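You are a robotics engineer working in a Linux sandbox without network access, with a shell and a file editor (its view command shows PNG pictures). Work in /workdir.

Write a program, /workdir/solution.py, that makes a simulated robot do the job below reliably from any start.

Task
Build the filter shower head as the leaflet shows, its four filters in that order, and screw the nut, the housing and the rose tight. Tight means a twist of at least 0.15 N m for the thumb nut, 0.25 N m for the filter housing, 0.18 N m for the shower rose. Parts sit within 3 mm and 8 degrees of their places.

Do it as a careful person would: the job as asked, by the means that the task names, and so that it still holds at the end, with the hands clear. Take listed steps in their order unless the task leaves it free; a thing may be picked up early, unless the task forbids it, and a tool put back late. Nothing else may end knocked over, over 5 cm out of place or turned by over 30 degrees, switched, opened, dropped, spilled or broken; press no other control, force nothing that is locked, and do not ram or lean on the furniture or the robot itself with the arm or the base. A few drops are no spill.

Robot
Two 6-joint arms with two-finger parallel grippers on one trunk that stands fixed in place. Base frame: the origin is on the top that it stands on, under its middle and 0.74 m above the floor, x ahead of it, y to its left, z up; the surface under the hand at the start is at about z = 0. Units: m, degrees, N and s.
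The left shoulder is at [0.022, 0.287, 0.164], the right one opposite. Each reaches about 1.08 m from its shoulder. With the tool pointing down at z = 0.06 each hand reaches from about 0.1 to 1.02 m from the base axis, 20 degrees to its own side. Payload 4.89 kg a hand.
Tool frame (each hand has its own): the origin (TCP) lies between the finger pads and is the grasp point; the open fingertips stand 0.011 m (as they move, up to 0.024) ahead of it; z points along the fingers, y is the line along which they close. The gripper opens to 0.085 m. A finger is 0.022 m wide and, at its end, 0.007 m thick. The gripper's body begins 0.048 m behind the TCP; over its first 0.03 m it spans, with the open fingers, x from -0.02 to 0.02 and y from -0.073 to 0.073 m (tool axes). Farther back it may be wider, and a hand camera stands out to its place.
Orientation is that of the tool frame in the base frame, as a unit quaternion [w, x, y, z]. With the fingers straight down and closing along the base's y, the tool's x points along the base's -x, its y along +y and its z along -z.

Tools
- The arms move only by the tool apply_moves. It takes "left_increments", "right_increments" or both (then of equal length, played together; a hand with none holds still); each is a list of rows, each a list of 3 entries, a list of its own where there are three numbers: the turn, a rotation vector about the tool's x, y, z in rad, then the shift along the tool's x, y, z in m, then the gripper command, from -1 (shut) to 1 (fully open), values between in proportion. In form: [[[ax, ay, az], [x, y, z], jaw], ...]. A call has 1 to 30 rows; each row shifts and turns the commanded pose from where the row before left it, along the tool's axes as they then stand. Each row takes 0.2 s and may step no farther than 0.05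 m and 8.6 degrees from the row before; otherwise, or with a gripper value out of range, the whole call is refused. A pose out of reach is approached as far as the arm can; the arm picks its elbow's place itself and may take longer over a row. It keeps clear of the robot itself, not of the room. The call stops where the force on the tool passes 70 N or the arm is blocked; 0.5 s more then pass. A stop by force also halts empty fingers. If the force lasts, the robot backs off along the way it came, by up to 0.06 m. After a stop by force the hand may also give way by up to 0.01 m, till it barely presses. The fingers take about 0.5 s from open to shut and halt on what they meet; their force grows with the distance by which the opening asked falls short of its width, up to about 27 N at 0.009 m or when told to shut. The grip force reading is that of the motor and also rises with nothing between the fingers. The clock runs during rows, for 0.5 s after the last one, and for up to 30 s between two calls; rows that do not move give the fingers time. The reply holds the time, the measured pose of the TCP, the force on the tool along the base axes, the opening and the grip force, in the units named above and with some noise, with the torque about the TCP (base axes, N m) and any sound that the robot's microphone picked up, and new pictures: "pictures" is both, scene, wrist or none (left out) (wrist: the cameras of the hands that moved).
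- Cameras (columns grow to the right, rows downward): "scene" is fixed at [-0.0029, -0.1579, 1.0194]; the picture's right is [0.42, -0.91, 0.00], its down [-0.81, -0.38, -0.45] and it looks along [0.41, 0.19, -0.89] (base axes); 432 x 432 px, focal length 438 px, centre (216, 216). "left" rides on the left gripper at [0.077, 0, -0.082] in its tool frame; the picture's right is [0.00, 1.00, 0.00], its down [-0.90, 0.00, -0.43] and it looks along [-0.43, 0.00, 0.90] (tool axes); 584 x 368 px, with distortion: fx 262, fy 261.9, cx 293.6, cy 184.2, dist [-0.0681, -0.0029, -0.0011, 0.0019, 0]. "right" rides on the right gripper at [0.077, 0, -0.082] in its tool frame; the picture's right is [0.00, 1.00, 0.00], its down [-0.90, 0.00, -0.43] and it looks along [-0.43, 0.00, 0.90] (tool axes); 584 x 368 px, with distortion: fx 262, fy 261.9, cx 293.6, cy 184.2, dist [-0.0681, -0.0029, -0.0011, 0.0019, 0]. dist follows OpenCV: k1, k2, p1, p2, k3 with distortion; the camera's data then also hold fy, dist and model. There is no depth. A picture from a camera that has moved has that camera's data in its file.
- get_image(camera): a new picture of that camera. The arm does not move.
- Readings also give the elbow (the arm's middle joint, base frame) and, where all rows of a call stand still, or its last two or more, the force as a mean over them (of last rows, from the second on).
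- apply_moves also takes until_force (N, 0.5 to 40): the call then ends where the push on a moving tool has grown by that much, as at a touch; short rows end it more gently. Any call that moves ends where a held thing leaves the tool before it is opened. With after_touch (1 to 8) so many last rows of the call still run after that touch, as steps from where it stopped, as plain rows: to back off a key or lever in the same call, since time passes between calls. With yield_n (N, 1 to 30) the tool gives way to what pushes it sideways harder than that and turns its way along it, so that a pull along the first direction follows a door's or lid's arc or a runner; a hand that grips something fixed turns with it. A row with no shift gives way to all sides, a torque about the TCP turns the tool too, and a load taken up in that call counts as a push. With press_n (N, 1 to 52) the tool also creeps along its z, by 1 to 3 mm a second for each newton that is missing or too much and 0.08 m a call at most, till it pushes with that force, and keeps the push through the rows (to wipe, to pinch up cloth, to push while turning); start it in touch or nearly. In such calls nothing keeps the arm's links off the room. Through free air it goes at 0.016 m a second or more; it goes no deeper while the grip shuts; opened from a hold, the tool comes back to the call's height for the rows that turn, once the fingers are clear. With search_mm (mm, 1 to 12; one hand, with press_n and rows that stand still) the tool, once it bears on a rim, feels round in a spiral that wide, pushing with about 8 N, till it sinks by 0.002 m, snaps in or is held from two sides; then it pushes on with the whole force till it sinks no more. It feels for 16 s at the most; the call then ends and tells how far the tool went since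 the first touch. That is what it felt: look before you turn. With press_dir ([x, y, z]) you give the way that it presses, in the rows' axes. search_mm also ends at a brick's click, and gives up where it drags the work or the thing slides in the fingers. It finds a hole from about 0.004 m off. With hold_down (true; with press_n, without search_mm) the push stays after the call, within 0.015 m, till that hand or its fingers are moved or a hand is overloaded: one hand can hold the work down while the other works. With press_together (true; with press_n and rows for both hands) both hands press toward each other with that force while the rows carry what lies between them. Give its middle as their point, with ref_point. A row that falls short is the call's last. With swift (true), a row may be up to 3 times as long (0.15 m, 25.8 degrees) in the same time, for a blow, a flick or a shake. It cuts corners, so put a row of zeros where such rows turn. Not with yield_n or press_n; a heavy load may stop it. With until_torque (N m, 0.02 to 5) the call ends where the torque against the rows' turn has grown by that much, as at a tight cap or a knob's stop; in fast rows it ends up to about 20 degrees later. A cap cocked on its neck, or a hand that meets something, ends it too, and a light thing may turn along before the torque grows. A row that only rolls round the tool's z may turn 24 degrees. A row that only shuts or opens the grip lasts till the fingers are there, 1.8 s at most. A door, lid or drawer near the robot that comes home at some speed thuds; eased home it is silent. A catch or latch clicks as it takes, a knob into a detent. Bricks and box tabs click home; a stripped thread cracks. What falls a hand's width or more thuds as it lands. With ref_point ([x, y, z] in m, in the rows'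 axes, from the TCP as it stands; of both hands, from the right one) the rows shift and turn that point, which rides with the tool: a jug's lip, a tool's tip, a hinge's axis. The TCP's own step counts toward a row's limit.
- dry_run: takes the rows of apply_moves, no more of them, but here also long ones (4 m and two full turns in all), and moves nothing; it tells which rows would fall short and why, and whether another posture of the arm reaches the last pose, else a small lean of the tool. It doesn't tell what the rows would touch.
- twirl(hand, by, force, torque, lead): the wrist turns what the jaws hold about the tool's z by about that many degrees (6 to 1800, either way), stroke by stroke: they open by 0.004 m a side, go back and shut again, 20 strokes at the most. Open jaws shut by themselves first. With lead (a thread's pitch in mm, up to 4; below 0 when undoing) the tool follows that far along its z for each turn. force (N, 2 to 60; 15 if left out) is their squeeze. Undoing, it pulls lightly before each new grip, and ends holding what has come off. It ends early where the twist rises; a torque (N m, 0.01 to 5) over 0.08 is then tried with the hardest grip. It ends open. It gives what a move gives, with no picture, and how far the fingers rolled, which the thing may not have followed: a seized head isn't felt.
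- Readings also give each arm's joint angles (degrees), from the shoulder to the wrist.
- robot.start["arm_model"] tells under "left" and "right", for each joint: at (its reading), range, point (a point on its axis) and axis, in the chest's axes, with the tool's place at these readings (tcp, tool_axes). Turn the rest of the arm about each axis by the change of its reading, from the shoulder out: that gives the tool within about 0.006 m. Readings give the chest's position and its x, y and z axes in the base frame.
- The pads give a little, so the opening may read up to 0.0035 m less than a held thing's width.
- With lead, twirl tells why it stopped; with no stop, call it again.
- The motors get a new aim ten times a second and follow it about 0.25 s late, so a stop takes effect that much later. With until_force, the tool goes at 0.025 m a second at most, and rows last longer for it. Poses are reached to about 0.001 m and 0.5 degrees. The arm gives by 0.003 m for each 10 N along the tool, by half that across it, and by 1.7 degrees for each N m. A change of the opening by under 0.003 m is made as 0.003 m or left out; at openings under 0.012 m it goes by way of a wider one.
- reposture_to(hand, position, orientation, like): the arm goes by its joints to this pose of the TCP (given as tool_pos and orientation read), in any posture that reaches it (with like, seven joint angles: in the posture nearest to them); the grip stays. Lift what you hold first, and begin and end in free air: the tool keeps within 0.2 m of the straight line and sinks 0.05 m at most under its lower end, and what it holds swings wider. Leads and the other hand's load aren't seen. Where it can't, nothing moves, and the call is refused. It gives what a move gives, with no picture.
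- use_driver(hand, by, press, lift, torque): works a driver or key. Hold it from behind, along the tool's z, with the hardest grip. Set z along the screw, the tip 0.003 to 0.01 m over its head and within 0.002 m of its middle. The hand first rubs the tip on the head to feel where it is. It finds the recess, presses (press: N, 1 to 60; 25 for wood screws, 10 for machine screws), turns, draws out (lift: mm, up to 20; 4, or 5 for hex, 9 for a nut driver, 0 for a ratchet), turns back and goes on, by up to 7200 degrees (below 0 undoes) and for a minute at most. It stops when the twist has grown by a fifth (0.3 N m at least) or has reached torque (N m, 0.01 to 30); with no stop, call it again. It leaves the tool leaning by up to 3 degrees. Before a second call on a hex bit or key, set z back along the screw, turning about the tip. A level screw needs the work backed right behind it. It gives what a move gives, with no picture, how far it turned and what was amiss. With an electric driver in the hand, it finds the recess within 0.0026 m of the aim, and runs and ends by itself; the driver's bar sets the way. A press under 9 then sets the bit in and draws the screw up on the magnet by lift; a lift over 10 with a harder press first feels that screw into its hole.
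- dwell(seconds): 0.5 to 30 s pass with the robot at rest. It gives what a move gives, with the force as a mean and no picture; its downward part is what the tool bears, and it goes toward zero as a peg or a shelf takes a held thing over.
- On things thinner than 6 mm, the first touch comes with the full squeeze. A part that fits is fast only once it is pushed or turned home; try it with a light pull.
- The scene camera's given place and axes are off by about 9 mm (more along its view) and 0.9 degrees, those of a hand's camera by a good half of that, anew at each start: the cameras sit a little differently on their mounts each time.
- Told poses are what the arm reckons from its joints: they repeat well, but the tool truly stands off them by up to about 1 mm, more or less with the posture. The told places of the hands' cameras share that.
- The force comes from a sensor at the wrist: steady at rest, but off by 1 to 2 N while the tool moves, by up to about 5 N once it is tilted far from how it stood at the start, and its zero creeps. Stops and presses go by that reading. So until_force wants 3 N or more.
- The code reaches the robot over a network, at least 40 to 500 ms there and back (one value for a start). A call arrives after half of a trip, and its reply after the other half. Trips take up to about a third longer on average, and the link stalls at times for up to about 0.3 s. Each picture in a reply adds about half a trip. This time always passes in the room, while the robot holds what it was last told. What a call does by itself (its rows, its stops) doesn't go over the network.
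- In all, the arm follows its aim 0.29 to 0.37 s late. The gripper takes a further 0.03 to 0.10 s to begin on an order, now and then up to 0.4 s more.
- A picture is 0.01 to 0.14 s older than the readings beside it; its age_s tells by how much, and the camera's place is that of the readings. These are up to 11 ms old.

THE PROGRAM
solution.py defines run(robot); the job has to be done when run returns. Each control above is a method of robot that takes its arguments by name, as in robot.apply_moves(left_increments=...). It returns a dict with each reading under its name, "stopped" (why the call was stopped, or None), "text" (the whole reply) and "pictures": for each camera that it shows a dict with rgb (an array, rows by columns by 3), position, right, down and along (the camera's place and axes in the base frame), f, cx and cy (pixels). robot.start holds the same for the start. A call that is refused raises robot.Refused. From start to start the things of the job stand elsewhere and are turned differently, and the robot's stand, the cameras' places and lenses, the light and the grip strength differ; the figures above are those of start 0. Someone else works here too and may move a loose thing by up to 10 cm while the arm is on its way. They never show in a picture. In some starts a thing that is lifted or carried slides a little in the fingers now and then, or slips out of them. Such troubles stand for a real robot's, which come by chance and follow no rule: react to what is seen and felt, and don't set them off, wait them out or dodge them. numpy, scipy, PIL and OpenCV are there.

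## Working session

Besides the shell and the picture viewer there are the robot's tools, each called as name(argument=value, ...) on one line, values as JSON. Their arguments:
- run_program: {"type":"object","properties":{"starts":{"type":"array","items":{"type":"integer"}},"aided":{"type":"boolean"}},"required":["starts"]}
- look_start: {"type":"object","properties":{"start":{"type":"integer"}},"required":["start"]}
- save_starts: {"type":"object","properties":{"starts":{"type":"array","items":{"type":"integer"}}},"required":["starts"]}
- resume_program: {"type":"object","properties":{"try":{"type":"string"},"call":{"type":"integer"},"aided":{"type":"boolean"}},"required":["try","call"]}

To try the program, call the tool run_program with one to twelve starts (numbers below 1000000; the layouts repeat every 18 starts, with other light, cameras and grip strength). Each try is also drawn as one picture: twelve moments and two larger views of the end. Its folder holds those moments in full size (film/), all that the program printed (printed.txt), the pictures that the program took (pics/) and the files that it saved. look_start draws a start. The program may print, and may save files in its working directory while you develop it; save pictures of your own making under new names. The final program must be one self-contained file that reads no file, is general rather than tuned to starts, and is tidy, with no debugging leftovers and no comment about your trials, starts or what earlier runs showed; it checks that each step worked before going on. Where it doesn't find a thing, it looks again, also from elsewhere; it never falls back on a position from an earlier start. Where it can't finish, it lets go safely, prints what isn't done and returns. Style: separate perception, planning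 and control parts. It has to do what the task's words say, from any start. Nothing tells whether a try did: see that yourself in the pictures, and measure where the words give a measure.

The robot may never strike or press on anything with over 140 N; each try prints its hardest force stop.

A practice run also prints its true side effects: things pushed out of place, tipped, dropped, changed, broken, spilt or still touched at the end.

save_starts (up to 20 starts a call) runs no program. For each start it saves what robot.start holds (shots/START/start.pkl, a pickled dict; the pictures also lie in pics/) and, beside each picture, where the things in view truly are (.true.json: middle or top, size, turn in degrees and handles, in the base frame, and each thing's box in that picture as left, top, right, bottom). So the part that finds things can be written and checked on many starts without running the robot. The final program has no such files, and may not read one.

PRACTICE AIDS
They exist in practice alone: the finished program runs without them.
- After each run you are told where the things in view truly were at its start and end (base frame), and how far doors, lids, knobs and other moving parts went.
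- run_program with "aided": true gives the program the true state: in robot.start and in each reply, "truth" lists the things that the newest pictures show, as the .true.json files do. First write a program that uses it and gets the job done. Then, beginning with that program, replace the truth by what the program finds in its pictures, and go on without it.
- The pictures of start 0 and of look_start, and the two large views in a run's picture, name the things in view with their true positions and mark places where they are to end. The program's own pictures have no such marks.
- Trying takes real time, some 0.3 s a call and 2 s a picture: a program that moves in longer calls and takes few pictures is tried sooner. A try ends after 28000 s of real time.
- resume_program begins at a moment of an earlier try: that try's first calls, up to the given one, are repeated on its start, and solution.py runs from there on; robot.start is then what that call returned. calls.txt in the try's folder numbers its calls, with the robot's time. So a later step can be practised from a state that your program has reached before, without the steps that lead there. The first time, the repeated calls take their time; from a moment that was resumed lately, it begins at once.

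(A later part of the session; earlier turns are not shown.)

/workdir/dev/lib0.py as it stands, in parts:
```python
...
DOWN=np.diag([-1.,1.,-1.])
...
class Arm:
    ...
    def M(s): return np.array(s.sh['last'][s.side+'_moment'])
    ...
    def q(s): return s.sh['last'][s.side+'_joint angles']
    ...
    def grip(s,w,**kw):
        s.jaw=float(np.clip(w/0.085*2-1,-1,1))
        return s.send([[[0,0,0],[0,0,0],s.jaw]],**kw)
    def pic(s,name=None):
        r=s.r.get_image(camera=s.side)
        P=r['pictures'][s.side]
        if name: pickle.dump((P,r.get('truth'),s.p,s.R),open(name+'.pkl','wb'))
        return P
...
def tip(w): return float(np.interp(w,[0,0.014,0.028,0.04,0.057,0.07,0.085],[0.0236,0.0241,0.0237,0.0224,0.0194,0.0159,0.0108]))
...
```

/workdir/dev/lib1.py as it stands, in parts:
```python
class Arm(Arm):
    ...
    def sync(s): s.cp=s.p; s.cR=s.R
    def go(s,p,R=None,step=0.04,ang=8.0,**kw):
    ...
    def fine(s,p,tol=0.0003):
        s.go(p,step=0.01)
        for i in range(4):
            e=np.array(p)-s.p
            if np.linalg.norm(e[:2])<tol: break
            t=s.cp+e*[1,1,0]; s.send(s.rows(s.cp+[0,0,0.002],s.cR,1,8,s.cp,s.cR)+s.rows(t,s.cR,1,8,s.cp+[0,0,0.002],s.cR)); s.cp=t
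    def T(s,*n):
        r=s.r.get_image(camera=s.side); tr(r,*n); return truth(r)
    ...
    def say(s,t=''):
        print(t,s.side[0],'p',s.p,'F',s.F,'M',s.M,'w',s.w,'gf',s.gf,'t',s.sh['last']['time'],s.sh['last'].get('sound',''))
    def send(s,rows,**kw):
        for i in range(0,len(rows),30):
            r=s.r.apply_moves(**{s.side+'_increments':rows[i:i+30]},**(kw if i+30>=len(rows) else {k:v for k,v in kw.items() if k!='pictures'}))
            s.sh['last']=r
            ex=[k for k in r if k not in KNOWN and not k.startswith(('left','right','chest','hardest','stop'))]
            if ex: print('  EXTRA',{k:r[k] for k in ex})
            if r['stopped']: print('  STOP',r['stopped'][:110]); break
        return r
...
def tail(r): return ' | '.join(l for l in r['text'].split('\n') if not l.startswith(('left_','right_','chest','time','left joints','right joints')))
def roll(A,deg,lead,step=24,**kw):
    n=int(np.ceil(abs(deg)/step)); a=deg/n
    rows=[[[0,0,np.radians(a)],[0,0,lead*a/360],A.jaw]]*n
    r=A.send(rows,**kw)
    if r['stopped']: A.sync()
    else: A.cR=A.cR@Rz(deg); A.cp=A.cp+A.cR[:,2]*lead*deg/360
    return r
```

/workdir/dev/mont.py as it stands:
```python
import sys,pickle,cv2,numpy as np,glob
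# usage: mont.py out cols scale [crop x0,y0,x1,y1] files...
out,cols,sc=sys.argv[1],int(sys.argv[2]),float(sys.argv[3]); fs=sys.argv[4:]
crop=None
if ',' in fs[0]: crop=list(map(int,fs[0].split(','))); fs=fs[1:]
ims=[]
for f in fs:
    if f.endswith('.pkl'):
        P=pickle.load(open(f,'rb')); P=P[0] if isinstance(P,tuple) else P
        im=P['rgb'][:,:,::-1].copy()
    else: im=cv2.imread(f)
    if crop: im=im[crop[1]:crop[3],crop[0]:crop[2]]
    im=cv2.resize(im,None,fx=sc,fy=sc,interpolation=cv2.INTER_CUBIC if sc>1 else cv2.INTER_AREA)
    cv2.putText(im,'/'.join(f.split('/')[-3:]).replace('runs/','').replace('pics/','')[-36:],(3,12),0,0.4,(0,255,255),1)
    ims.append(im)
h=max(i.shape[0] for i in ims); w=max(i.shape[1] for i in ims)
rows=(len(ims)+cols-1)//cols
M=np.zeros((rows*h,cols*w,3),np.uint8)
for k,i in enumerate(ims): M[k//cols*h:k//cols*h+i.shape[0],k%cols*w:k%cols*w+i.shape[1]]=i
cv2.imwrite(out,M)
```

View /workdir/v/a.png

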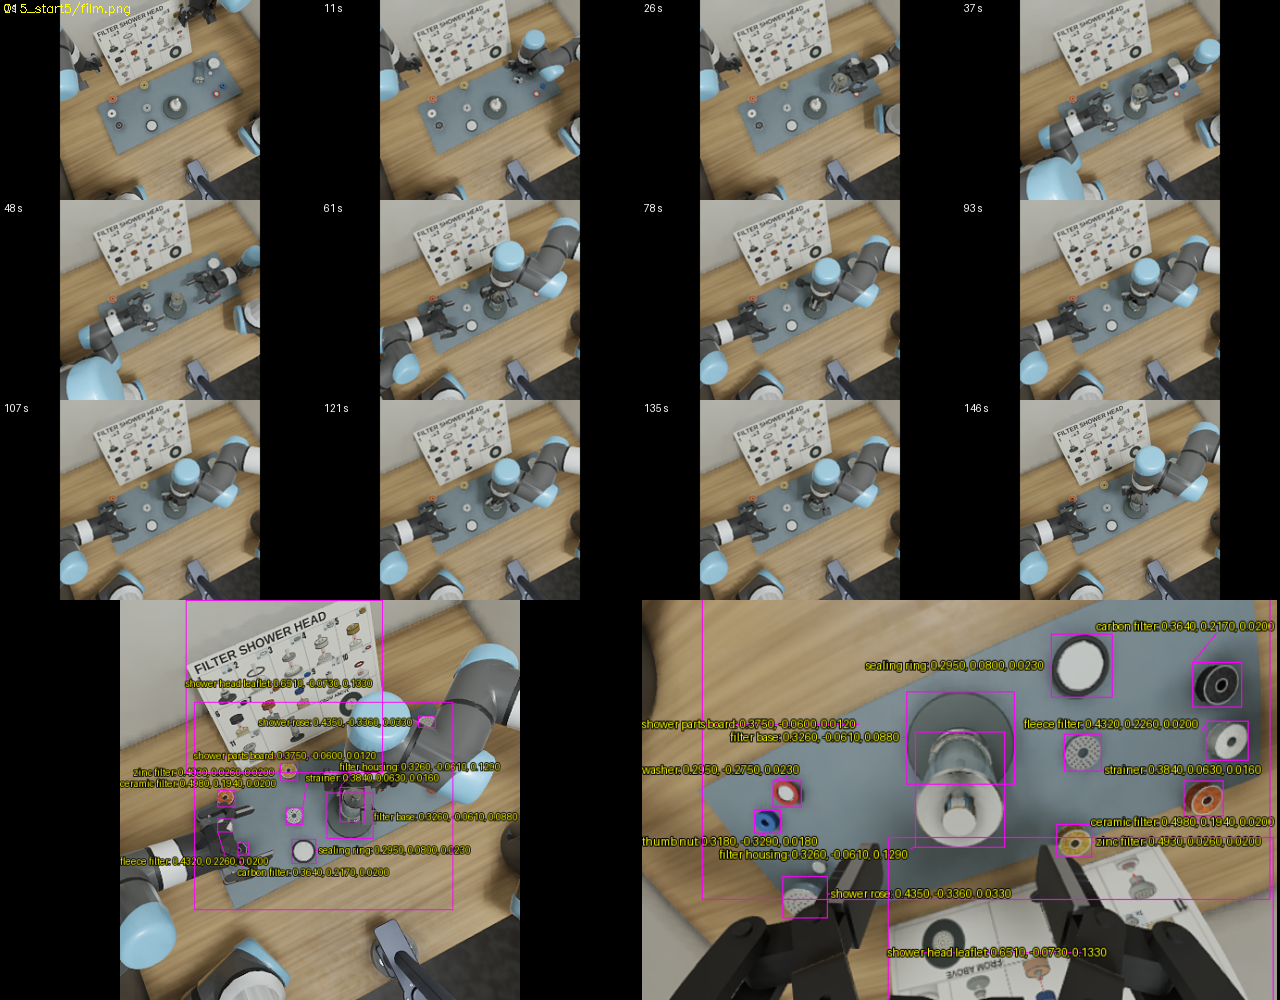

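```bash
cd /workdir; cat > dev/e11.py <<'EOF'
def run(robot):
    sh={'last':robot.start}
    A=Arm(robot,'right',sh)
    B=[0.326,-0.061]; c=[0.295,-0.275]
    A.go([c[0],c[1],0.24],DOWN); A.grip(0.042)
    z=0.0155+tip(0.032)
    A.go([c[0],c[1],z+0.02]); A.fine([c[0],c[1],z]); A.grip(0.0312); A.say('washer')
    A.go([c[0],c[1],z+0.01],step=0.001); A.say(); A.T('washer'); A.pic('w0')
    d=z-0.021
    A.go([c[0],c[1],0.192+d],step=0.02); A.go([B[0],B[1],0.192+d],step=0.02); A.fine([B[0],B[1],0.190+d]); A.T('washer'); A.pic('w1')
    A.go([B[0],B[1],0.17+d],step=0.001,until_force=3); A.say(); A.T('washer'); A.grip(0.042); A.go([B[0],B[1],0.25]); A.T('washer'); A.pic('w2')
    c=[0.435,-0.336]
    A.go([c[0],c[1],0.25]); A.grip(0.07); z=0.054-0.016+tip(0.058)
    A.go([c[0],c[1],z+0.03]); A.go([c[0],c[1],z],step=0.01); A.grip(0.05); A.say('rose'); d=z-0.012
    A.go([c[0],c[1],0.195+d]); A.go([B[0],B[1],0.195+d]); A.fine([B[0],B[1],0.191+d]); A.T('rose'); A.pic('w3')
    A.go([B[0],B[1],0.17+d],step=0.001,until_force=3); A.say(); A.T('rose')
    for i in range(8):
        if i: A.grip(0.05)
        r=roll(A,165-A.q[-1],0.0018,until_torque=0.07)
        A.say('rolled'); print(A.q[-1]); A.T('rose')
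        if r['stopped']: break
        A.grip(0.067); roll(A,-330,0)
    A.grip(0.067); roll(A,-80,0); A.grip(0.0); A.say('hard')
    for i in range(20):
        r=A.send([[[0,0,np.radians(3)],[0,0,0],-1]]+[[[0,0,0],[0,0,0],-1]]*2); print(A.q[-1],A.M[2],tail(r)[70:])
        if abs(A.M[2])>0.5: break
    A.sync(); A.grip(0.07); A.T('rose','base','washer','hous')
    A.go([B[0],B[1],0.28])
EOF
cat dev/lib0.py dev/lib1.py dev/e11.py > solution.py
```

```text
(no output)
```

resume_program(try="015_start5", call=84, aided=true)

```text
start 5: the program ran to its end; ended at 330 s after 101 calls; force stops 0; side effects: none; picture: runs/016_start5/film.png
truly, at the start (base frame, m): sealing ring middle [0.295, 0.08, 0.023], turned -90.0 degrees; strainer middle [0.384, 0.063, 0.016], turned -63.0 degrees; fleece filter middle [0.432, 0.226, 0.02], turned -122.0 degrees; zinc filter middle [0.493, 0.026, 0.02], turned 162.0 degrees; carbon filter middle [0.364, 0.217, 0.02], turned -114.0 degrees; ceramic filter middle [0.498, 0.194, 0.02], turned -84.0 degrees; washer middle [0.295, -0.275, 0.023], turned -90.0 degrees; thumb nut middle [0.318, -0.329, 0.018], turned 49.0 degrees; filter housing middle [0.434, -0.255, 0.039], turned -37.0 degrees; shower rose middle [0.435, -0.336, 0.033], turned 171.0 degrees; shower head leaflet middle [0.651, -0.073, 0.133], turned -89.0 degrees; shower parts board middle [0.375, -0.06, 0.012], turned -90.0 degrees; filter base middle [0.325, -0.06, 0.088], turned -90.0 degrees
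truly, at the end (base frame, m): sealing ring middle [0.295, 0.08, 0.023], turned -90.0 degrees; strainer middle [0.384, 0.063, 0.016], turned -63.0 degrees; fleece filter middle [0.432, 0.226, 0.02], turned -122.0 degrees; zinc filter middle [0.493, 0.026, 0.02], turned 162.0 degrees; carbon filter middle [0.364, 0.217, 0.02], turned -114.0 degrees; ceramic filter middle [0.498, 0.194, 0.02], turned -84.0 degrees; washer middle [0.324, -0.06, 0.175], turned -93.0 degrees; thumb nut middle [0.318, -0.329, 0.018], turned 49.0 degrees; filter housing middle [0.324, -0.059, 0.129], turned -104.0 degrees; shower rose middle [0.432, -0.248, 0.033], turned -165.0 degrees; filter base middle [0.324, -0.059, 0.088], turned -103.0 degrees; shower parts board middle [0.375, -0.06, 0.012], turned -90.0 degrees; shower head leaflet middle [0.651, -0.073, 0.133], turned -89.0 degrees
stopped in row 5 (right hand): the held thing left the tool; the commanded pose is now the measured one
   TRUE shower rose [0.432, -0.248, 0.033] yaw -165.0 tilt 180 [0.012, 0.054]
 r p [ 0.3263 -0.0606  0.2138] F [ 0.2 -0.8  0.2] M [0.11 0.02 0.01] w 0.0504 gf 0.0 t 203.5 
   TRUE shower rose [0.432, -0.248, 0.033] yaw -165.0 tilt 180 [0.012, 0.054]
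rolled r p [ 0.3262 -0.0605  0.2127] F [ 0.2 -0.7  0. ] M [0.08 0.03 0.03] w 0.0504 gf 0.0 t 206.5 
165.0
   TRUE shower rose [0.432, -0.248, 0.033] yaw -165.0 tilt 180 [0.012, 0.054]
rolled r p [ 0.3262 -0.0602  0.2113] F [ 0.4 -0.5  0. ] M [0.09 0.05 0.02] w 0.0504 gf 0.1 t 217.5 
165.0
   TRUE shower rose [0.432, -0.248, 0.033] yaw -165.0 tilt 180 [0.012, 0.054]
rolled r p [ 0.3262 -0.061   0.21  ] F [-0.1 -0.6  0.2] M [ 0.09 -0.01  0.01] w 0.0507 gf 0.1 t 229.2 
165.0
   TRUE shower rose [0.432, -0.248, 0.033] yaw -165.0 tilt 180 [0.012, 0.054]
rolled r p [ 0.3264 -0.0609  0.2087] F [ 0.1 -0.2  0.4] M [0.04 0.03 0.  ] w 0.0507 gf 0.1 t 240.1 
165.2
   TRUE shower rose [0.432, -0.248, 0.033] yaw -165.0 tilt 180 [0.012, 0.054]
rolled r p [ 0.3263 -0.061   0.2077] F [-0.1 -0.5 -0.1] M [ 0.06 -0.01  0.  ] w 0.0496 gf 0.0 t 251.0 
164.9
   TRUE shower rose [0.432, -0.248, 0.033] yaw -165.0 tilt 180 [0.012, 0.054]
rolled r p [ 0.3259 -0.0608  0.2055] F [ 0.3 -0.9 -0.3] M [0.14 0.05 0.  ] w 0.0496 gf 0.0 t 262.7 
165.1
   TRUE shower rose [0.432, -0.248, 0.033] yaw -165.0 tilt 180 [0.012, 0.054]
rolled r p [ 0.326  -0.0611  0.2047] F [-0.1 -0.4 -0.3] M [ 0.03 -0.01  0.  ] w 0.0496 gf 0.0 t 273.5 
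165.4
   TRUE shower rose [0.432, -0.248, 0.033] yaw -165.0 tilt 180 [0.012, 0.054]
rolled r p [ 0.3259 -0.0611  0.2032] F [-0.1  0.   0.1] M [ 0.01 -0.01  0.  ] w 0.0496 gf 0.0 t 285.2 
164.9
   TRUE shower rose [0.432, -0.248, 0.033] yaw -165.0 tilt 180 [0.012, 0.054]
hard r p [ 0.326  -0.0601  0.2026] F [ 0.8 -1.7  0.1] M [ 0.01 -0.04  0.  ] w 0.0199 gf 32.5 t 294.8 
-172.7 0.21 
-170.2 0.33 
-167.3 0.39 
-164.2 0.48 
-161.1 0.33 
-158.0 0.31 
-155.1 0.38 
-151.8 0.24 
-148.5 0.25 
-145.9 0.31 
-142.8 0.36 
-139.8 0.41 
-136.8 0.31 
-134.0 0.28 
-130.9 0.4 
-127.8 0.21 
-125.1 0.32 
-121.6 0.32 
-119.0 0.4 
-116.1 0.44 
   TRUE washer [0.324, -0.06, 0.175] yaw -93.0 tilt 0 [0.173, 0.177]
   TRUE filter housing [0.324, -0.059, 0.129] yaw -104.0 tilt 0 [0.072, 0.187]
   TRUE shower rose [0.432, -0.248, 0.033] yaw -165.0 tilt 180 [0.012, 0.054]
   TRUE filter base [0.324, -0.059, 0.088] yaw -103.0 tilt 0 [0.012, 0.164]
```

```bash
cd /workdir; R=$(ls -d runs/* | tail -1); echo $R; head -c 2000 $R/printed.txt; tail -1 $R/calls.txt; python3 dev/mont.py v/a.png 4 2 190,100,410,340 $R/w?.pkl
```

```text
runs/016_start5
washer r p [ 0.2951 -0.275   0.0387] F [ 0.4 -0.6  0. ] M [0.08 0.08 0.01] w 0.0319 gf 3.1 t 155.6 
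 r p [ 0.2951 -0.2749  0.0488] F [ 0.2 -0.4 -0.3] M [ 0.07  0.03 -0.02] w 0.0319 gf 2.2 t 158.8 
   TRUE washer [0.295, -0.275, 0.033] yaw -90.0 tilt 0 [0.031, 0.035]
   TRUE washer [0.326, -0.061, 0.192] yaw -90.0 tilt 0 [0.19, 0.194]
  STOP stopped in row 14 (right hand): the force on the tool changed by as much as was asked; the commanded pose now 
 r p [ 0.326  -0.061   0.1963] F [ 0.2 -0.7  0.6] M [0.08 0.05 0.01] w 0.0319 gf 2.3 t 177.4 
   TRUE washer [0.326, -0.061, 0.181] yaw -90.0 tilt 0 [0.179, 0.183]
   TRUE washer [0.326, -0.061, 0.175] yaw -90.0 tilt 0 [0.173, 0.177]
rose r p [ 0.4346 -0.3366  0.0575] F [-0.1 -0.4  0.4] M [0.05 0.02 0.02] w 0.0571 gf 31.4 t 191.3 
  STOP stopped in row 5 (right hand): the held thing left the tool; the commanded pose is now the measured one
   TRUE shower rose [0.432, -0.248, 0.033] yaw -165.0 tilt 180 [0.012, 0.054]
 r p [ 0.3263 -0.0606  0.2138] F [ 0.2 -0.8  0.2] M [0.11 0.02 0.01] w 0.0504 gf 0.0 t 203.5 
   TRUE shower rose [0.432, -0.248, 0.033] yaw -165.0 tilt 180 [0.012, 0.054]
rolled r p [ 0.3262 -0.0605  0.2127] F [ 0.2 -0.7  0. ] M [0.08 0.03 0.03] w 0.0504 gf 0.0 t 206.5 
165.0
   TRUE shower rose [0.432, -0.248, 0.033] yaw -165.0 tilt 180 [0.012, 0.054]
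rolled r p [ 0.3262 -0.0602  0.2113] F [ 0.4 -0.5  0. ] M [0.09 0.05 0.02] w 0.0504 gf 0.1 t 217.5 
165.0
   TRUE shower rose [0.432, -0.248, 0.033] yaw -165.0 tilt 180 [0.012, 0.054]
rolled r p [ 0.3262 -0.061   0.21  ] F [-0.1 -0.6  0.2] M [ 0.09 -0.01  0.01] w 0.0507 gf 0.1 t 229.2 
165.0
   TRUE shower rose [0.432, -0.248, 0.033] yaw -165.0 tilt 180 [0.012, 0.054]
rolled r p [ 0.3264 -0.0609  0.2087] F [ 0.1 -0.2  0.4] M [0.04 0.03 0.  ] w 0.0507 gf 0.1 t 240.1 
165.2
   TRUE shower rose [0.432, -0.248, 0.033] yaw -165.0 tilt 180 [0.012, 0.054]
rolled r p [ 0.3263 -0.061   0.2077] F [-0.1 -0.5 -0.1] M [ 0.06 -0.01  0.  ] w 0.0496 gf 0.0 t 251.0 
164.9
   T185 330.2 s apply_moves
```

View /workdir/v/a.png

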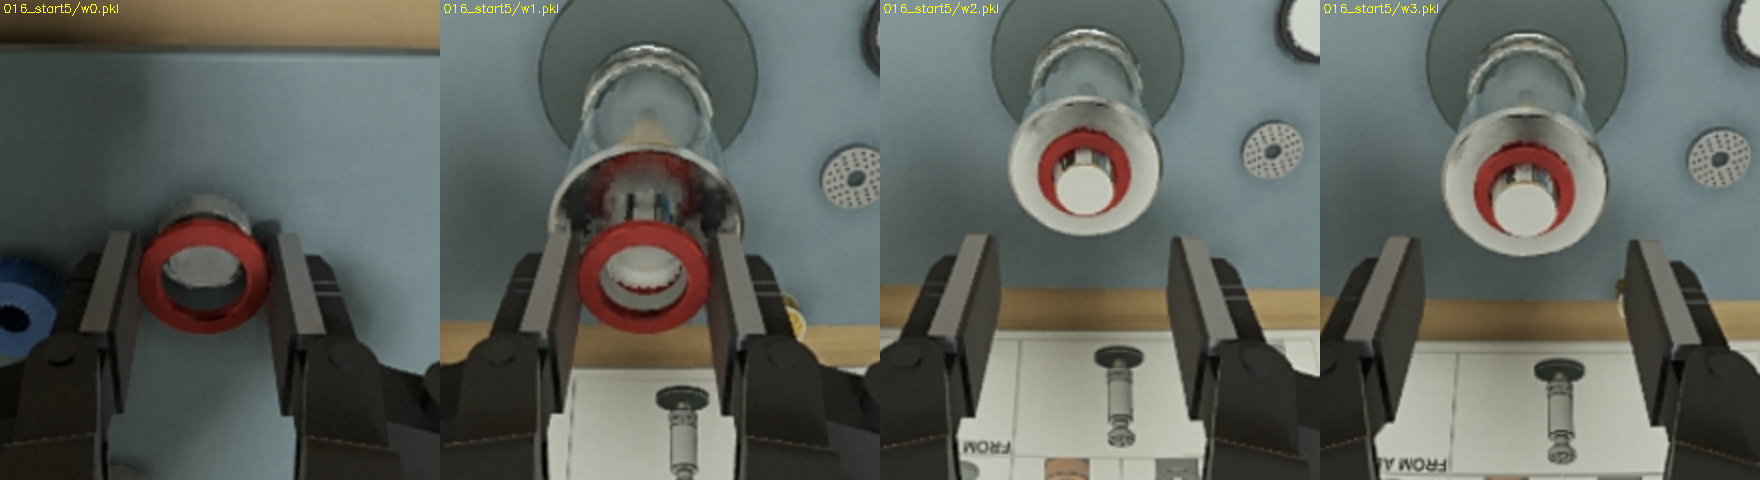

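```bash
cd /workdir && ls && ls dev runs shots shots/0 shots/0/pics v | head -150 && cat dev/lib0.py dev/lib1.py dev/cam.py dev/mont.py
```

```text
dev
pics
runs
shots
solution.py
start0
v
dev:
cam.py
e1.py
e10.py
e11.py
e2.py
e3.py
e4.py
e5.py
e6.py
e7.py
e8.py
e9.py
lib0.py
lib1.py
mont.py

runs:
002_start0
003_start0
004_start0
005_start0
006_start0
006_start1
007_start1
008_start3
008_start5
009_start5
010_start5
011_start5
012_start5
013_start5
014_start5
015_start5
016_start5

shots:
0
1
10
11
12
13
14
15
16
17
2
3
4
5
6
7
8
9

shots/0:
pics
start.pkl

shots/0/pics:
000_left.json
000_left.png
000_left.true.json
000_right.json
000_right.png
000_right.true.json
000_scene.json
000_scene.png
000_scene.true.json

v:
a.png
b.png
s0.png
scenes0.png
scenes1.png
import numpy as np, cv2, pickle, json
from scipy.spatial.transform import Rotation as Rot
np.set_printoptions(precision=4,suppress=True,linewidth=160)
DOWN=np.diag([-1.,1.,-1.])
def Rz(d): return Rot.from_euler('z',d,degrees=True).as_matrix()
def Ry(d): return Rot.from_euler('y',d,degrees=True).as_matrix()
def Rx(d): return Rot.from_euler('x',d,degrees=True).as_matrix()
def qmat(q): return Rot.from_quat([q[1],q[2],q[3],q[0]]).as_matrix()
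class Arm:
    def __init__(s,robot,side,shared):
        s.r=robot; s.side=side; s.sh=shared; s.jaw=1.0
    @property
    def p(s): return np.array(s.sh['last'][s.side+'_tool_pos'])
    @property
    def R(s): return qmat(s.sh['last'][s.side+'_orientation'])
    @property
    def F(s): return np.array(s.sh['last'][s.side+'_force'])
    @property
    def M(s): return np.array(s.sh['last'][s.side+'_moment'])
    @property
    def w(s): return s.sh['last'][s.side+'_opening']
    @property
    def q(s): return s.sh['last'][s.side+'_joint angles']
    def rows(s,p,R,step=0.04,ang=8.0,p0=None,R0=None,jaw=None):
        p0=s.p if p0 is None else p0; R0=s.R if R0 is None else R0
        rv=Rot.from_matrix(R0.T@R).as_rotvec(); d=np.array(p)-p0
        n=int(max(1,np.ceil(np.linalg.norm(d)/step),np.ceil(np.degrees(np.linalg.norm(rv))/ang)))
        out=[]
        for i in range(n):
            Ri=R0@Rot.from_rotvec(rv*i/n).as_matrix()
            out.append([(rv/n).tolist(),(Ri.T@d/n).tolist(),s.jaw if jaw is None else jaw])
        return out
    def send(s,rows,**kw):
        for i in range(0,len(rows),30):
            r=s.r.apply_moves(**{s.side+'_increments':rows[i:i+30]},**(kw if i+30>=len(rows) else {k:v for k,v in kw.items() if k!='pictures'}))
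            s.sh['last']=r
            if r['stopped']: print('STOPPED',r['stopped']); break
        return r
    def go(s,p,R=None,step=0.04,ang=8.0,**kw):
        R=s.R if R is None else R
        return s.send(s.rows(p,R,step,ang),**kw)
    def grip(s,w,**kw):
        s.jaw=float(np.clip(w/0.085*2-1,-1,1))
        return s.send([[[0,0,0],[0,0,0],s.jaw]],**kw)
    def pic(s,name=None):
        r=s.r.get_image(camera=s.side)
        P=r['pictures'][s.side]
        if name: pickle.dump((P,r.get('truth'),s.p,s.R),open(name+'.pkl','wb'))
        return P
    def say(s,t=''):
        print(t,s.side,'p',s.p,'rv',np.degrees(Rot.from_matrix(s.R@DOWN.T).as_rotvec()).round(1),'F',s.F,'M',s.M,'w',s.w,'t',s.sh['last']['time'])
CAMP=np.array([0.077,0,-0.082]); CAMD=np.array([-0.43,0,0.9027])
def look_pose(target,R,dist):
    return np.array(target)-R@(CAMP+CAMD*dist)
def truth(r): return {t['name']:t for t in r['truth']} if isinstance(r['truth'],list) else r['truth']
def tip(w): return float(np.interp(w,[0,0.014,0.028,0.04,0.057,0.07,0.085],[0.0236,0.0241,0.0237,0.0224,0.0194,0.0159,0.0108]))
def tr(r,*names):
    for t in r.get('truth') or []:
        if any(n in t['name'] for n in names): print('   TRUE',t['name'],t['centre'],'yaw',t['yaw'],'tilt',t['tilt'],t['foot_top_z'])
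class Arm(Arm):
    def __init__(s,*a):
        super().__init__(*a); s.cp=s.p; s.cR=s.R
        s.jaw=float(np.clip(s.w/0.085*2-1,-1,1))
    def sync(s): s.cp=s.p; s.cR=s.R
    def go(s,p,R=None,step=0.04,ang=8.0,**kw):
        R=s.cR if R is None else R
        r=s.send(s.rows(p,R,step,ang,s.cp,s.cR),**kw)
        s.cp=np.array(p,float); s.cR=R
        if r['stopped']:
            if 'measured one' in r['stopped']: s.sync()
            else: s.cp=s.p
        elif np.linalg.norm(s.p-s.cp)>0.004: print('SHORT',s.p-s.cp,r['text'][-300:]); s.sync()
        return r
    def fine(s,p,tol=0.0003):
        s.go(p,step=0.01)
        for i in range(4):
            e=np.array(p)-s.p
            if np.linalg.norm(e[:2])<tol: break
            t=s.cp+e*[1,1,0]; s.send(s.rows(s.cp+[0,0,0.002],s.cR,1,8,s.cp,s.cR)+s.rows(t,s.cR,1,8,s.cp+[0,0,0.002],s.cR)); s.cp=t
    def T(s,*n):
        r=s.r.get_image(camera=s.side); tr(r,*n); return truth(r)
    @property
    def gf(s): return s.sh['last'][s.side+'_gripper_force']
    def say(s,t=''):
        print(t,s.side[0],'p',s.p,'F',s.F,'M',s.M,'w',s.w,'gf',s.gf,'t',s.sh['last']['time'],s.sh['last'].get('sound',''))
    def send(s,rows,**kw):
        for i in range(0,len(rows),30):
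            r=s.r.apply_moves(**{s.side+'_increments':rows[i:i+30]},**(kw if i+30>=len(rows) else {k:v for k,v in kw.items() if k!='pictures'}))
            s.sh['last']=r
            ex=[k for k in r if k not in KNOWN and not k.startswith(('left','right','chest','hardest','stop'))]
            if ex: print('  EXTRA',{k:r[k] for k in ex})
            if r['stopped']: print('  STOP',r['stopped'][:110]); break
        return r
KNOWN=('stopped','text','time','pictures','truth')
def tail(r): return ' | '.join(l for l in r['text'].split('\n') if not l.startswith(('left_','right_','chest','time','left joints','right joints')))
def roll(A,deg,lead,step=24,**kw):
    n=int(np.ceil(abs(deg)/step)); a=deg/n
    rows=[[[0,0,np.radians(a)],[0,0,lead*a/360],A.jaw]]*n
    r=A.send(rows,**kw)
    if r['stopped']: A.sync()
    else: A.cR=A.cR@Rz(deg); A.cp=A.cp+A.cR[:,2]*lead*deg/360
    return r
import numpy as np, cv2, pickle
np.set_printoptions(precision=4,suppress=True,linewidth=160)
def project(P,X):
    X=np.asarray(X,float); Rm=np.array([P['right'],P['down'],P['along']]); c=(X-P['position'])@Rm.T
    x=c[...,0]/c[...,2]; y=c[...,1]/c[...,2]
    k1,k2,p1,p2,k3=P.get('dist',[0]*5)
    r2=x*x+y*y; g=1+k1*r2+k2*r2**2+k3*r2**3
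    xd=x*g+2*p1*x*y+p2*(r2+2*x*x); yd=y*g+p1*(r2+2*y*y)+2*p2*x*y
    return np.stack([P['f']*xd+P['cx'],P.get('fy',P['f'])*yd+P['cy']],-1)
def ray(P,uv):
    K=np.array([[P['f'],0,P['cx']],[0,P.get('fy',P['f']),P['cy']],[0,0,1]])
    n=cv2.undistortPoints(np.asarray(uv,float).reshape(-1,1,2),K,np.array(P.get('dist',[0]*5),float)).reshape(-1,2)
    return n[:,:1]*P['right']+n[:,1:]*P['down']+P['along']
def rect(P,o,u,v,us,vs):
    U,V=np.meshgrid(us,vs); X=np.array(o)+U[...,None]*np.array(u)+V[...,None]*np.array(v)
    m=project(P,X).astype(np.float32)
    return cv2.remap(P['rgb'][:,:,::-1].copy(),m[...,0],m[...,1],cv2.INTER_CUBIC)
def circ(c,r,n=90,ax=(0,0,1)):
    ax=np.array(ax,float); ax/=np.linalg.norm(ax); a=np.cross(ax,[0.3,0.5,0.81]); a/=np.linalg.norm(a); b=np.cross(ax,a)
    t=np.linspace(0,2*np.pi,n,endpoint=False)
    return np.array(c)+r*(np.cos(t)[:,None]*a+np.sin(t)[:,None]*b)
def load(f):
    P=pickle.load(open(f,'rb')); return P[0] if isinstance(P,tuple) else P
def overlay(P,pts,sc=4,box=None):
    im=cv2.resize(P['rgb'][:,:,::-1].copy(),None,fx=sc,fy=sc,interpolation=cv2.INTER_CUBIC)
    for X in pts:
        for u in project(P,X): cv2.circle(im,(int((u[0]+.5)*sc),int((u[1]+.5)*sc)),1,(0,0,255),-1)
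    if box: im=im[box[1]*sc:box[3]*sc,box[0]*sc:box[2]*sc]
    return im
import sys,pickle,cv2,numpy as np,glob
# usage: mont.py out cols scale [crop x0,y0,x1,y1] files...
out,cols,sc=sys.argv[1],int(sys.argv[2]),float(sys.argv[3]); fs=sys.argv[4:]
crop=None
if ',' in fs[0]: crop=list(map(int,fs[0].split(','))); fs=fs[1:]
ims=[]
for f in fs:
    if f.endswith('.pkl'):
        P=pickle.load(open(f,'rb')); P=P[0] if isinstance(P,tuple) else P
        im=P['rgb'][:,:,::-1].copy()
    else: im=cv2.imread(f)
    if crop: im=im[crop[1]:crop[3],crop[0]:crop[2]]
    im=cv2.resize(im,None,fx=sc,fy=sc,interpolation=cv2.INTER_CUBIC if sc>1 else cv2.INTER_AREA)
    cv2.putText(im,'/'.join(f.split('/')[-3:]).replace('runs/','').replace('pics/','')[-36:],(3,12),0,0.4,(0,255,255),1)
    ims.append(im)
h=max(i.shape[0] for i in ims); w=max(i.shape[1] for i in ims)
rows=(len(ims)+cols-1)//cols
M=np.zeros((rows*h,cols*w,3),np.uint8)
for k,i in enumerate(ims): M[k//cols*h:k//cols*h+i.shape[0],k%cols*w:k%cols*w+i.shape[1]]=i
cv2.imwrite(out,M)
```

```bash
cd /workdir && cat dev/e11.py && cat runs/016_start5/printed.txt | cut -c1-300 | tail -60 && tail -30 runs/016_start5/calls.txt | cut -c1-200
```

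```text
def run(robot):
    sh={'last':robot.start}
    A=Arm(robot,'right',sh)
    B=[0.326,-0.061]; c=[0.295,-0.275]
    A.go([c[0],c[1],0.24],DOWN); A.grip(0.042)
    z=0.0155+tip(0.032)
    A.go([c[0],c[1],z+0.02]); A.fine([c[0],c[1],z]); A.grip(0.0312); A.say('washer')
    A.go([c[0],c[1],z+0.01],step=0.001); A.say(); A.T('washer'); A.pic('w0')
    d=z-0.021
    A.go([c[0],c[1],0.192+d],step=0.02); A.go([B[0],B[1],0.192+d],step=0.02); A.fine([B[0],B[1],0.190+d]); A.T('washer'); A.pic('w1')
    A.go([B[0],B[1],0.17+d],step=0.001,until_force=3); A.say(); A.T('washer'); A.grip(0.042); A.go([B[0],B[1],0.25]); A.T('washer'); A.pic('w2')
    c=[0.435,-0.336]
    A.go([c[0],c[1],0.25]); A.grip(0.07); z=0.054-0.016+tip(0.058)
    A.go([c[0],c[1],z+0.03]); A.go([c[0],c[1],z],step=0.01); A.grip(0.05); A.say('rose'); d=z-0.012
    A.go([c[0],c[1],0.195+d]); A.go([B[0],B[1],0.195+d]); A.fine([B[0],B[1],0.191+d]); A.T('rose'); A.pic('w3')
    A.go([B[0],B[1],0.17+d],step=0.001,until_force=3); A.say(); A.T('rose')
    for i in range(8):
        if i: A.grip(0.05)
        r=roll(A,165-A.q[-1],0.0018,until_torque=0.07)
        A.say('rolled'); print(A.q[-1]); A.T('rose')
        if r['stopped']: break
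        A.grip(0.067); roll(A,-330,0)
    A.grip(0.067); roll(A,-80,0); A.grip(0.0); A.say('hard')
    for i in range(20):
        r=A.send([[[0,0,np.radians(3)],[0,0,0],-1]]+[[[0,0,0],[0,0,0],-1]]*2); print(A.q[-1],A.M[2],tail(r)[70:])
        if abs(A.M[2])>0.5: break
    A.sync(); A.grip(0.07); A.T('rose','base','washer','hous')
    A.go([B[0],B[1],0.28])
   TRUE washer [0.295, -0.275, 0.033] yaw -90.0 tilt 0 [0.031, 0.035]
   TRUE washer [0.326, -0.061, 0.192] yaw -90.0 tilt 0 [0.19, 0.194]
  STOP stopped in row 14 (right hand): the force on the tool changed by as much as was asked; the commanded pose now 
 r p [ 0.326  -0.061   0.1963] F [ 0.2 -0.7  0.6] M [0.08 0.05 0.01] w 0.0319 gf 2.3 t 177.4 
   TRUE washer [0.326, -0.061, 0.181] yaw -90.0 tilt 0 [0.179, 0.183]
   TRUE washer [0.326, -0.061, 0.175] yaw -90.0 tilt 0 [0.173, 0.177]
rose r p [ 0.4346 -0.3366  0.0575] F [-0.1 -0.4  0.4] M [0.05 0.02 0.02] w 0.0571 gf 31.4 t 191.3 
  STOP stopped in row 5 (right hand): the held thing left the tool; the commanded pose is now the measured one
   TRUE shower rose [0.432, -0.248, 0.033] yaw -165.0 tilt 180 [0.012, 0.054]
 r p [ 0.3263 -0.0606  0.2138] F [ 0.2 -0.8  0.2] M [0.11 0.02 0.01] w 0.0504 gf 0.0 t 203.5 
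   TRUE shower rose [0.432, -0.248, 0.033] yaw -165.0 tilt 180 [0.012, 0.054]
rolled r p [ 0.3262 -0.0605  0.2127] F [ 0.2 -0.7  0. ] M [0.08 0.03 0.03] w 0.0504 gf 0.0 t 206.5 
165.0
   TRUE shower rose [0.432, -0.248, 0.033] yaw -165.0 tilt 180 [0.012, 0.054]
rolled r p [ 0.3262 -0.0602  0.2113] F [ 0.4 -0.5  0. ] M [0.09 0.05 0.02] w 0.0504 gf 0.1 t 217.5 
165.0
   TRUE shower rose [0.432, -0.248, 0.033] yaw -165.0 tilt 180 [0.012, 0.054]
rolled r p [ 0.3262 -0.061   0.21  ] F [-0.1 -0.6  0.2] M [ 0.09 -0.01  0.01] w 0.0507 gf 0.1 t 229.2 
165.0
   TRUE shower rose [0.432, -0.248, 0.033] yaw -165.0 tilt 180 [0.012, 0.054]
rolled r p [ 0.3264 -0.0609  0.2087] F [ 0.1 -0.2  0.4] M [0.04 0.03 0.  ] w 0.0507 gf 0.1 t 240.1 
165.2
   TRUE shower rose [0.432, -0.248, 0.033] yaw -165.0 tilt 180 [0.012, 0.054]
rolled r p [ 0.3263 -0.061   0.2077] F [-0.1 -0.5 -0.1] M [ 0.06 -0.01  0.  ] w 0.0496 gf 0.0 t 251.0 
164.9
   TRUE shower rose [0.432, -0.248, 0.033] yaw -165.0 tilt 180 [0.012, 0.054]
rolled r p [ 0.3259 -0.0608  0.2055] F [ 0.3 -0.9 -0.3] M [0.14 0.05 0.  ] w 0.0496 gf 0.0 t 262.7 
165.1
   TRUE shower rose [0.432, -0.248, 0.033] yaw -165.0 tilt 180 [0.012, 0.054]
rolled r p [ 0.326  -0.0611  0.2047] F [-0.1 -0.4 -0.3] M [ 0.03 -0.01  0.  ] w 0.0496 gf 0.0 t 273.5 
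165.4
   TRUE shower rose [0.432, -0.248, 0.033] yaw -165.0 tilt 180 [0.012, 0.054]
rolled r p [ 0.3259 -0.0611  0.2032] F [-0.1  0.   0.1] M [ 0.01 -0.01  0.  ] w 0.0496 gf 0.0 t 285.2 
164.9
   TRUE shower rose [0.432, -0.248, 0.033] yaw -165.0 tilt 180 [0.012, 0.054]
hard r p [ 0.326  -0.0601  0.2026] F [ 0.8 -1.7  0.1] M [ 0.01 -0.04  0.  ] w 0.0199 gf 32.5 t 294.8 
-172.7 0.21 
-170.2 0.33 
-167.3 0.39 
-164.2 0.48 
-161.1 0.33 
-158.0 0.31 
-155.1 0.38 
-151.8 0.24 
-148.5 0.25 
-145.9 0.31 
-142.8 0.36 
-139.8 0.41 
-136.8 0.31 
-134.0 0.28 
-130.9 0.4 
-127.8 0.21 
-125.1 0.32 
-121.6 0.32 
-119.0 0.4 
-116.1 0.44 
   TRUE washer [0.324, -0.06, 0.175] yaw -93.0 tilt 0 [0.173, 0.177]
   TRUE filter housing [0.324, -0.059, 0.129] yaw -104.0 tilt 0 [0.072, 0.187]
   TRUE shower rose [0.432, -0.248, 0.033] yaw -165.0 tilt 180 [0.012, 0.054]
   TRUE filter base [0.324, -0.059, 0.088] yaw -103.0 tilt 0 [0.012, 0.164]
156 285.2 s apply_moves
157 285.5 s get_image
158 287.1 s apply_moves
159 290.8 s apply_moves
160 292.0 s apply_moves
161 293.2 s apply_moves
162 294.8 s apply_moves
163 296.4 s apply_moves
164 298.0 s apply_moves
165 299.6 s apply_moves
166 301.2 s apply_moves
167 302.8 s apply_moves
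168 304.4 s apply_moves
169 306.0 s apply_moves
170 307.6 s apply_moves
171 309.2 s apply_moves
172 310.8 s apply_moves
173 312.4 s apply_moves
174 313.9 s apply_moves
175 315.6 s apply_moves
176 317.1 s apply_moves
177 318.7 s apply_moves
178 320.4 s apply_moves
179 321.9 s apply_moves
180 323.5 s apply_moves
181 325.1 s apply_moves
182 326.7 s apply_moves
183 328.3 s apply_moves
184 328.7 s get_image
185 330.2 s apply_moves
```

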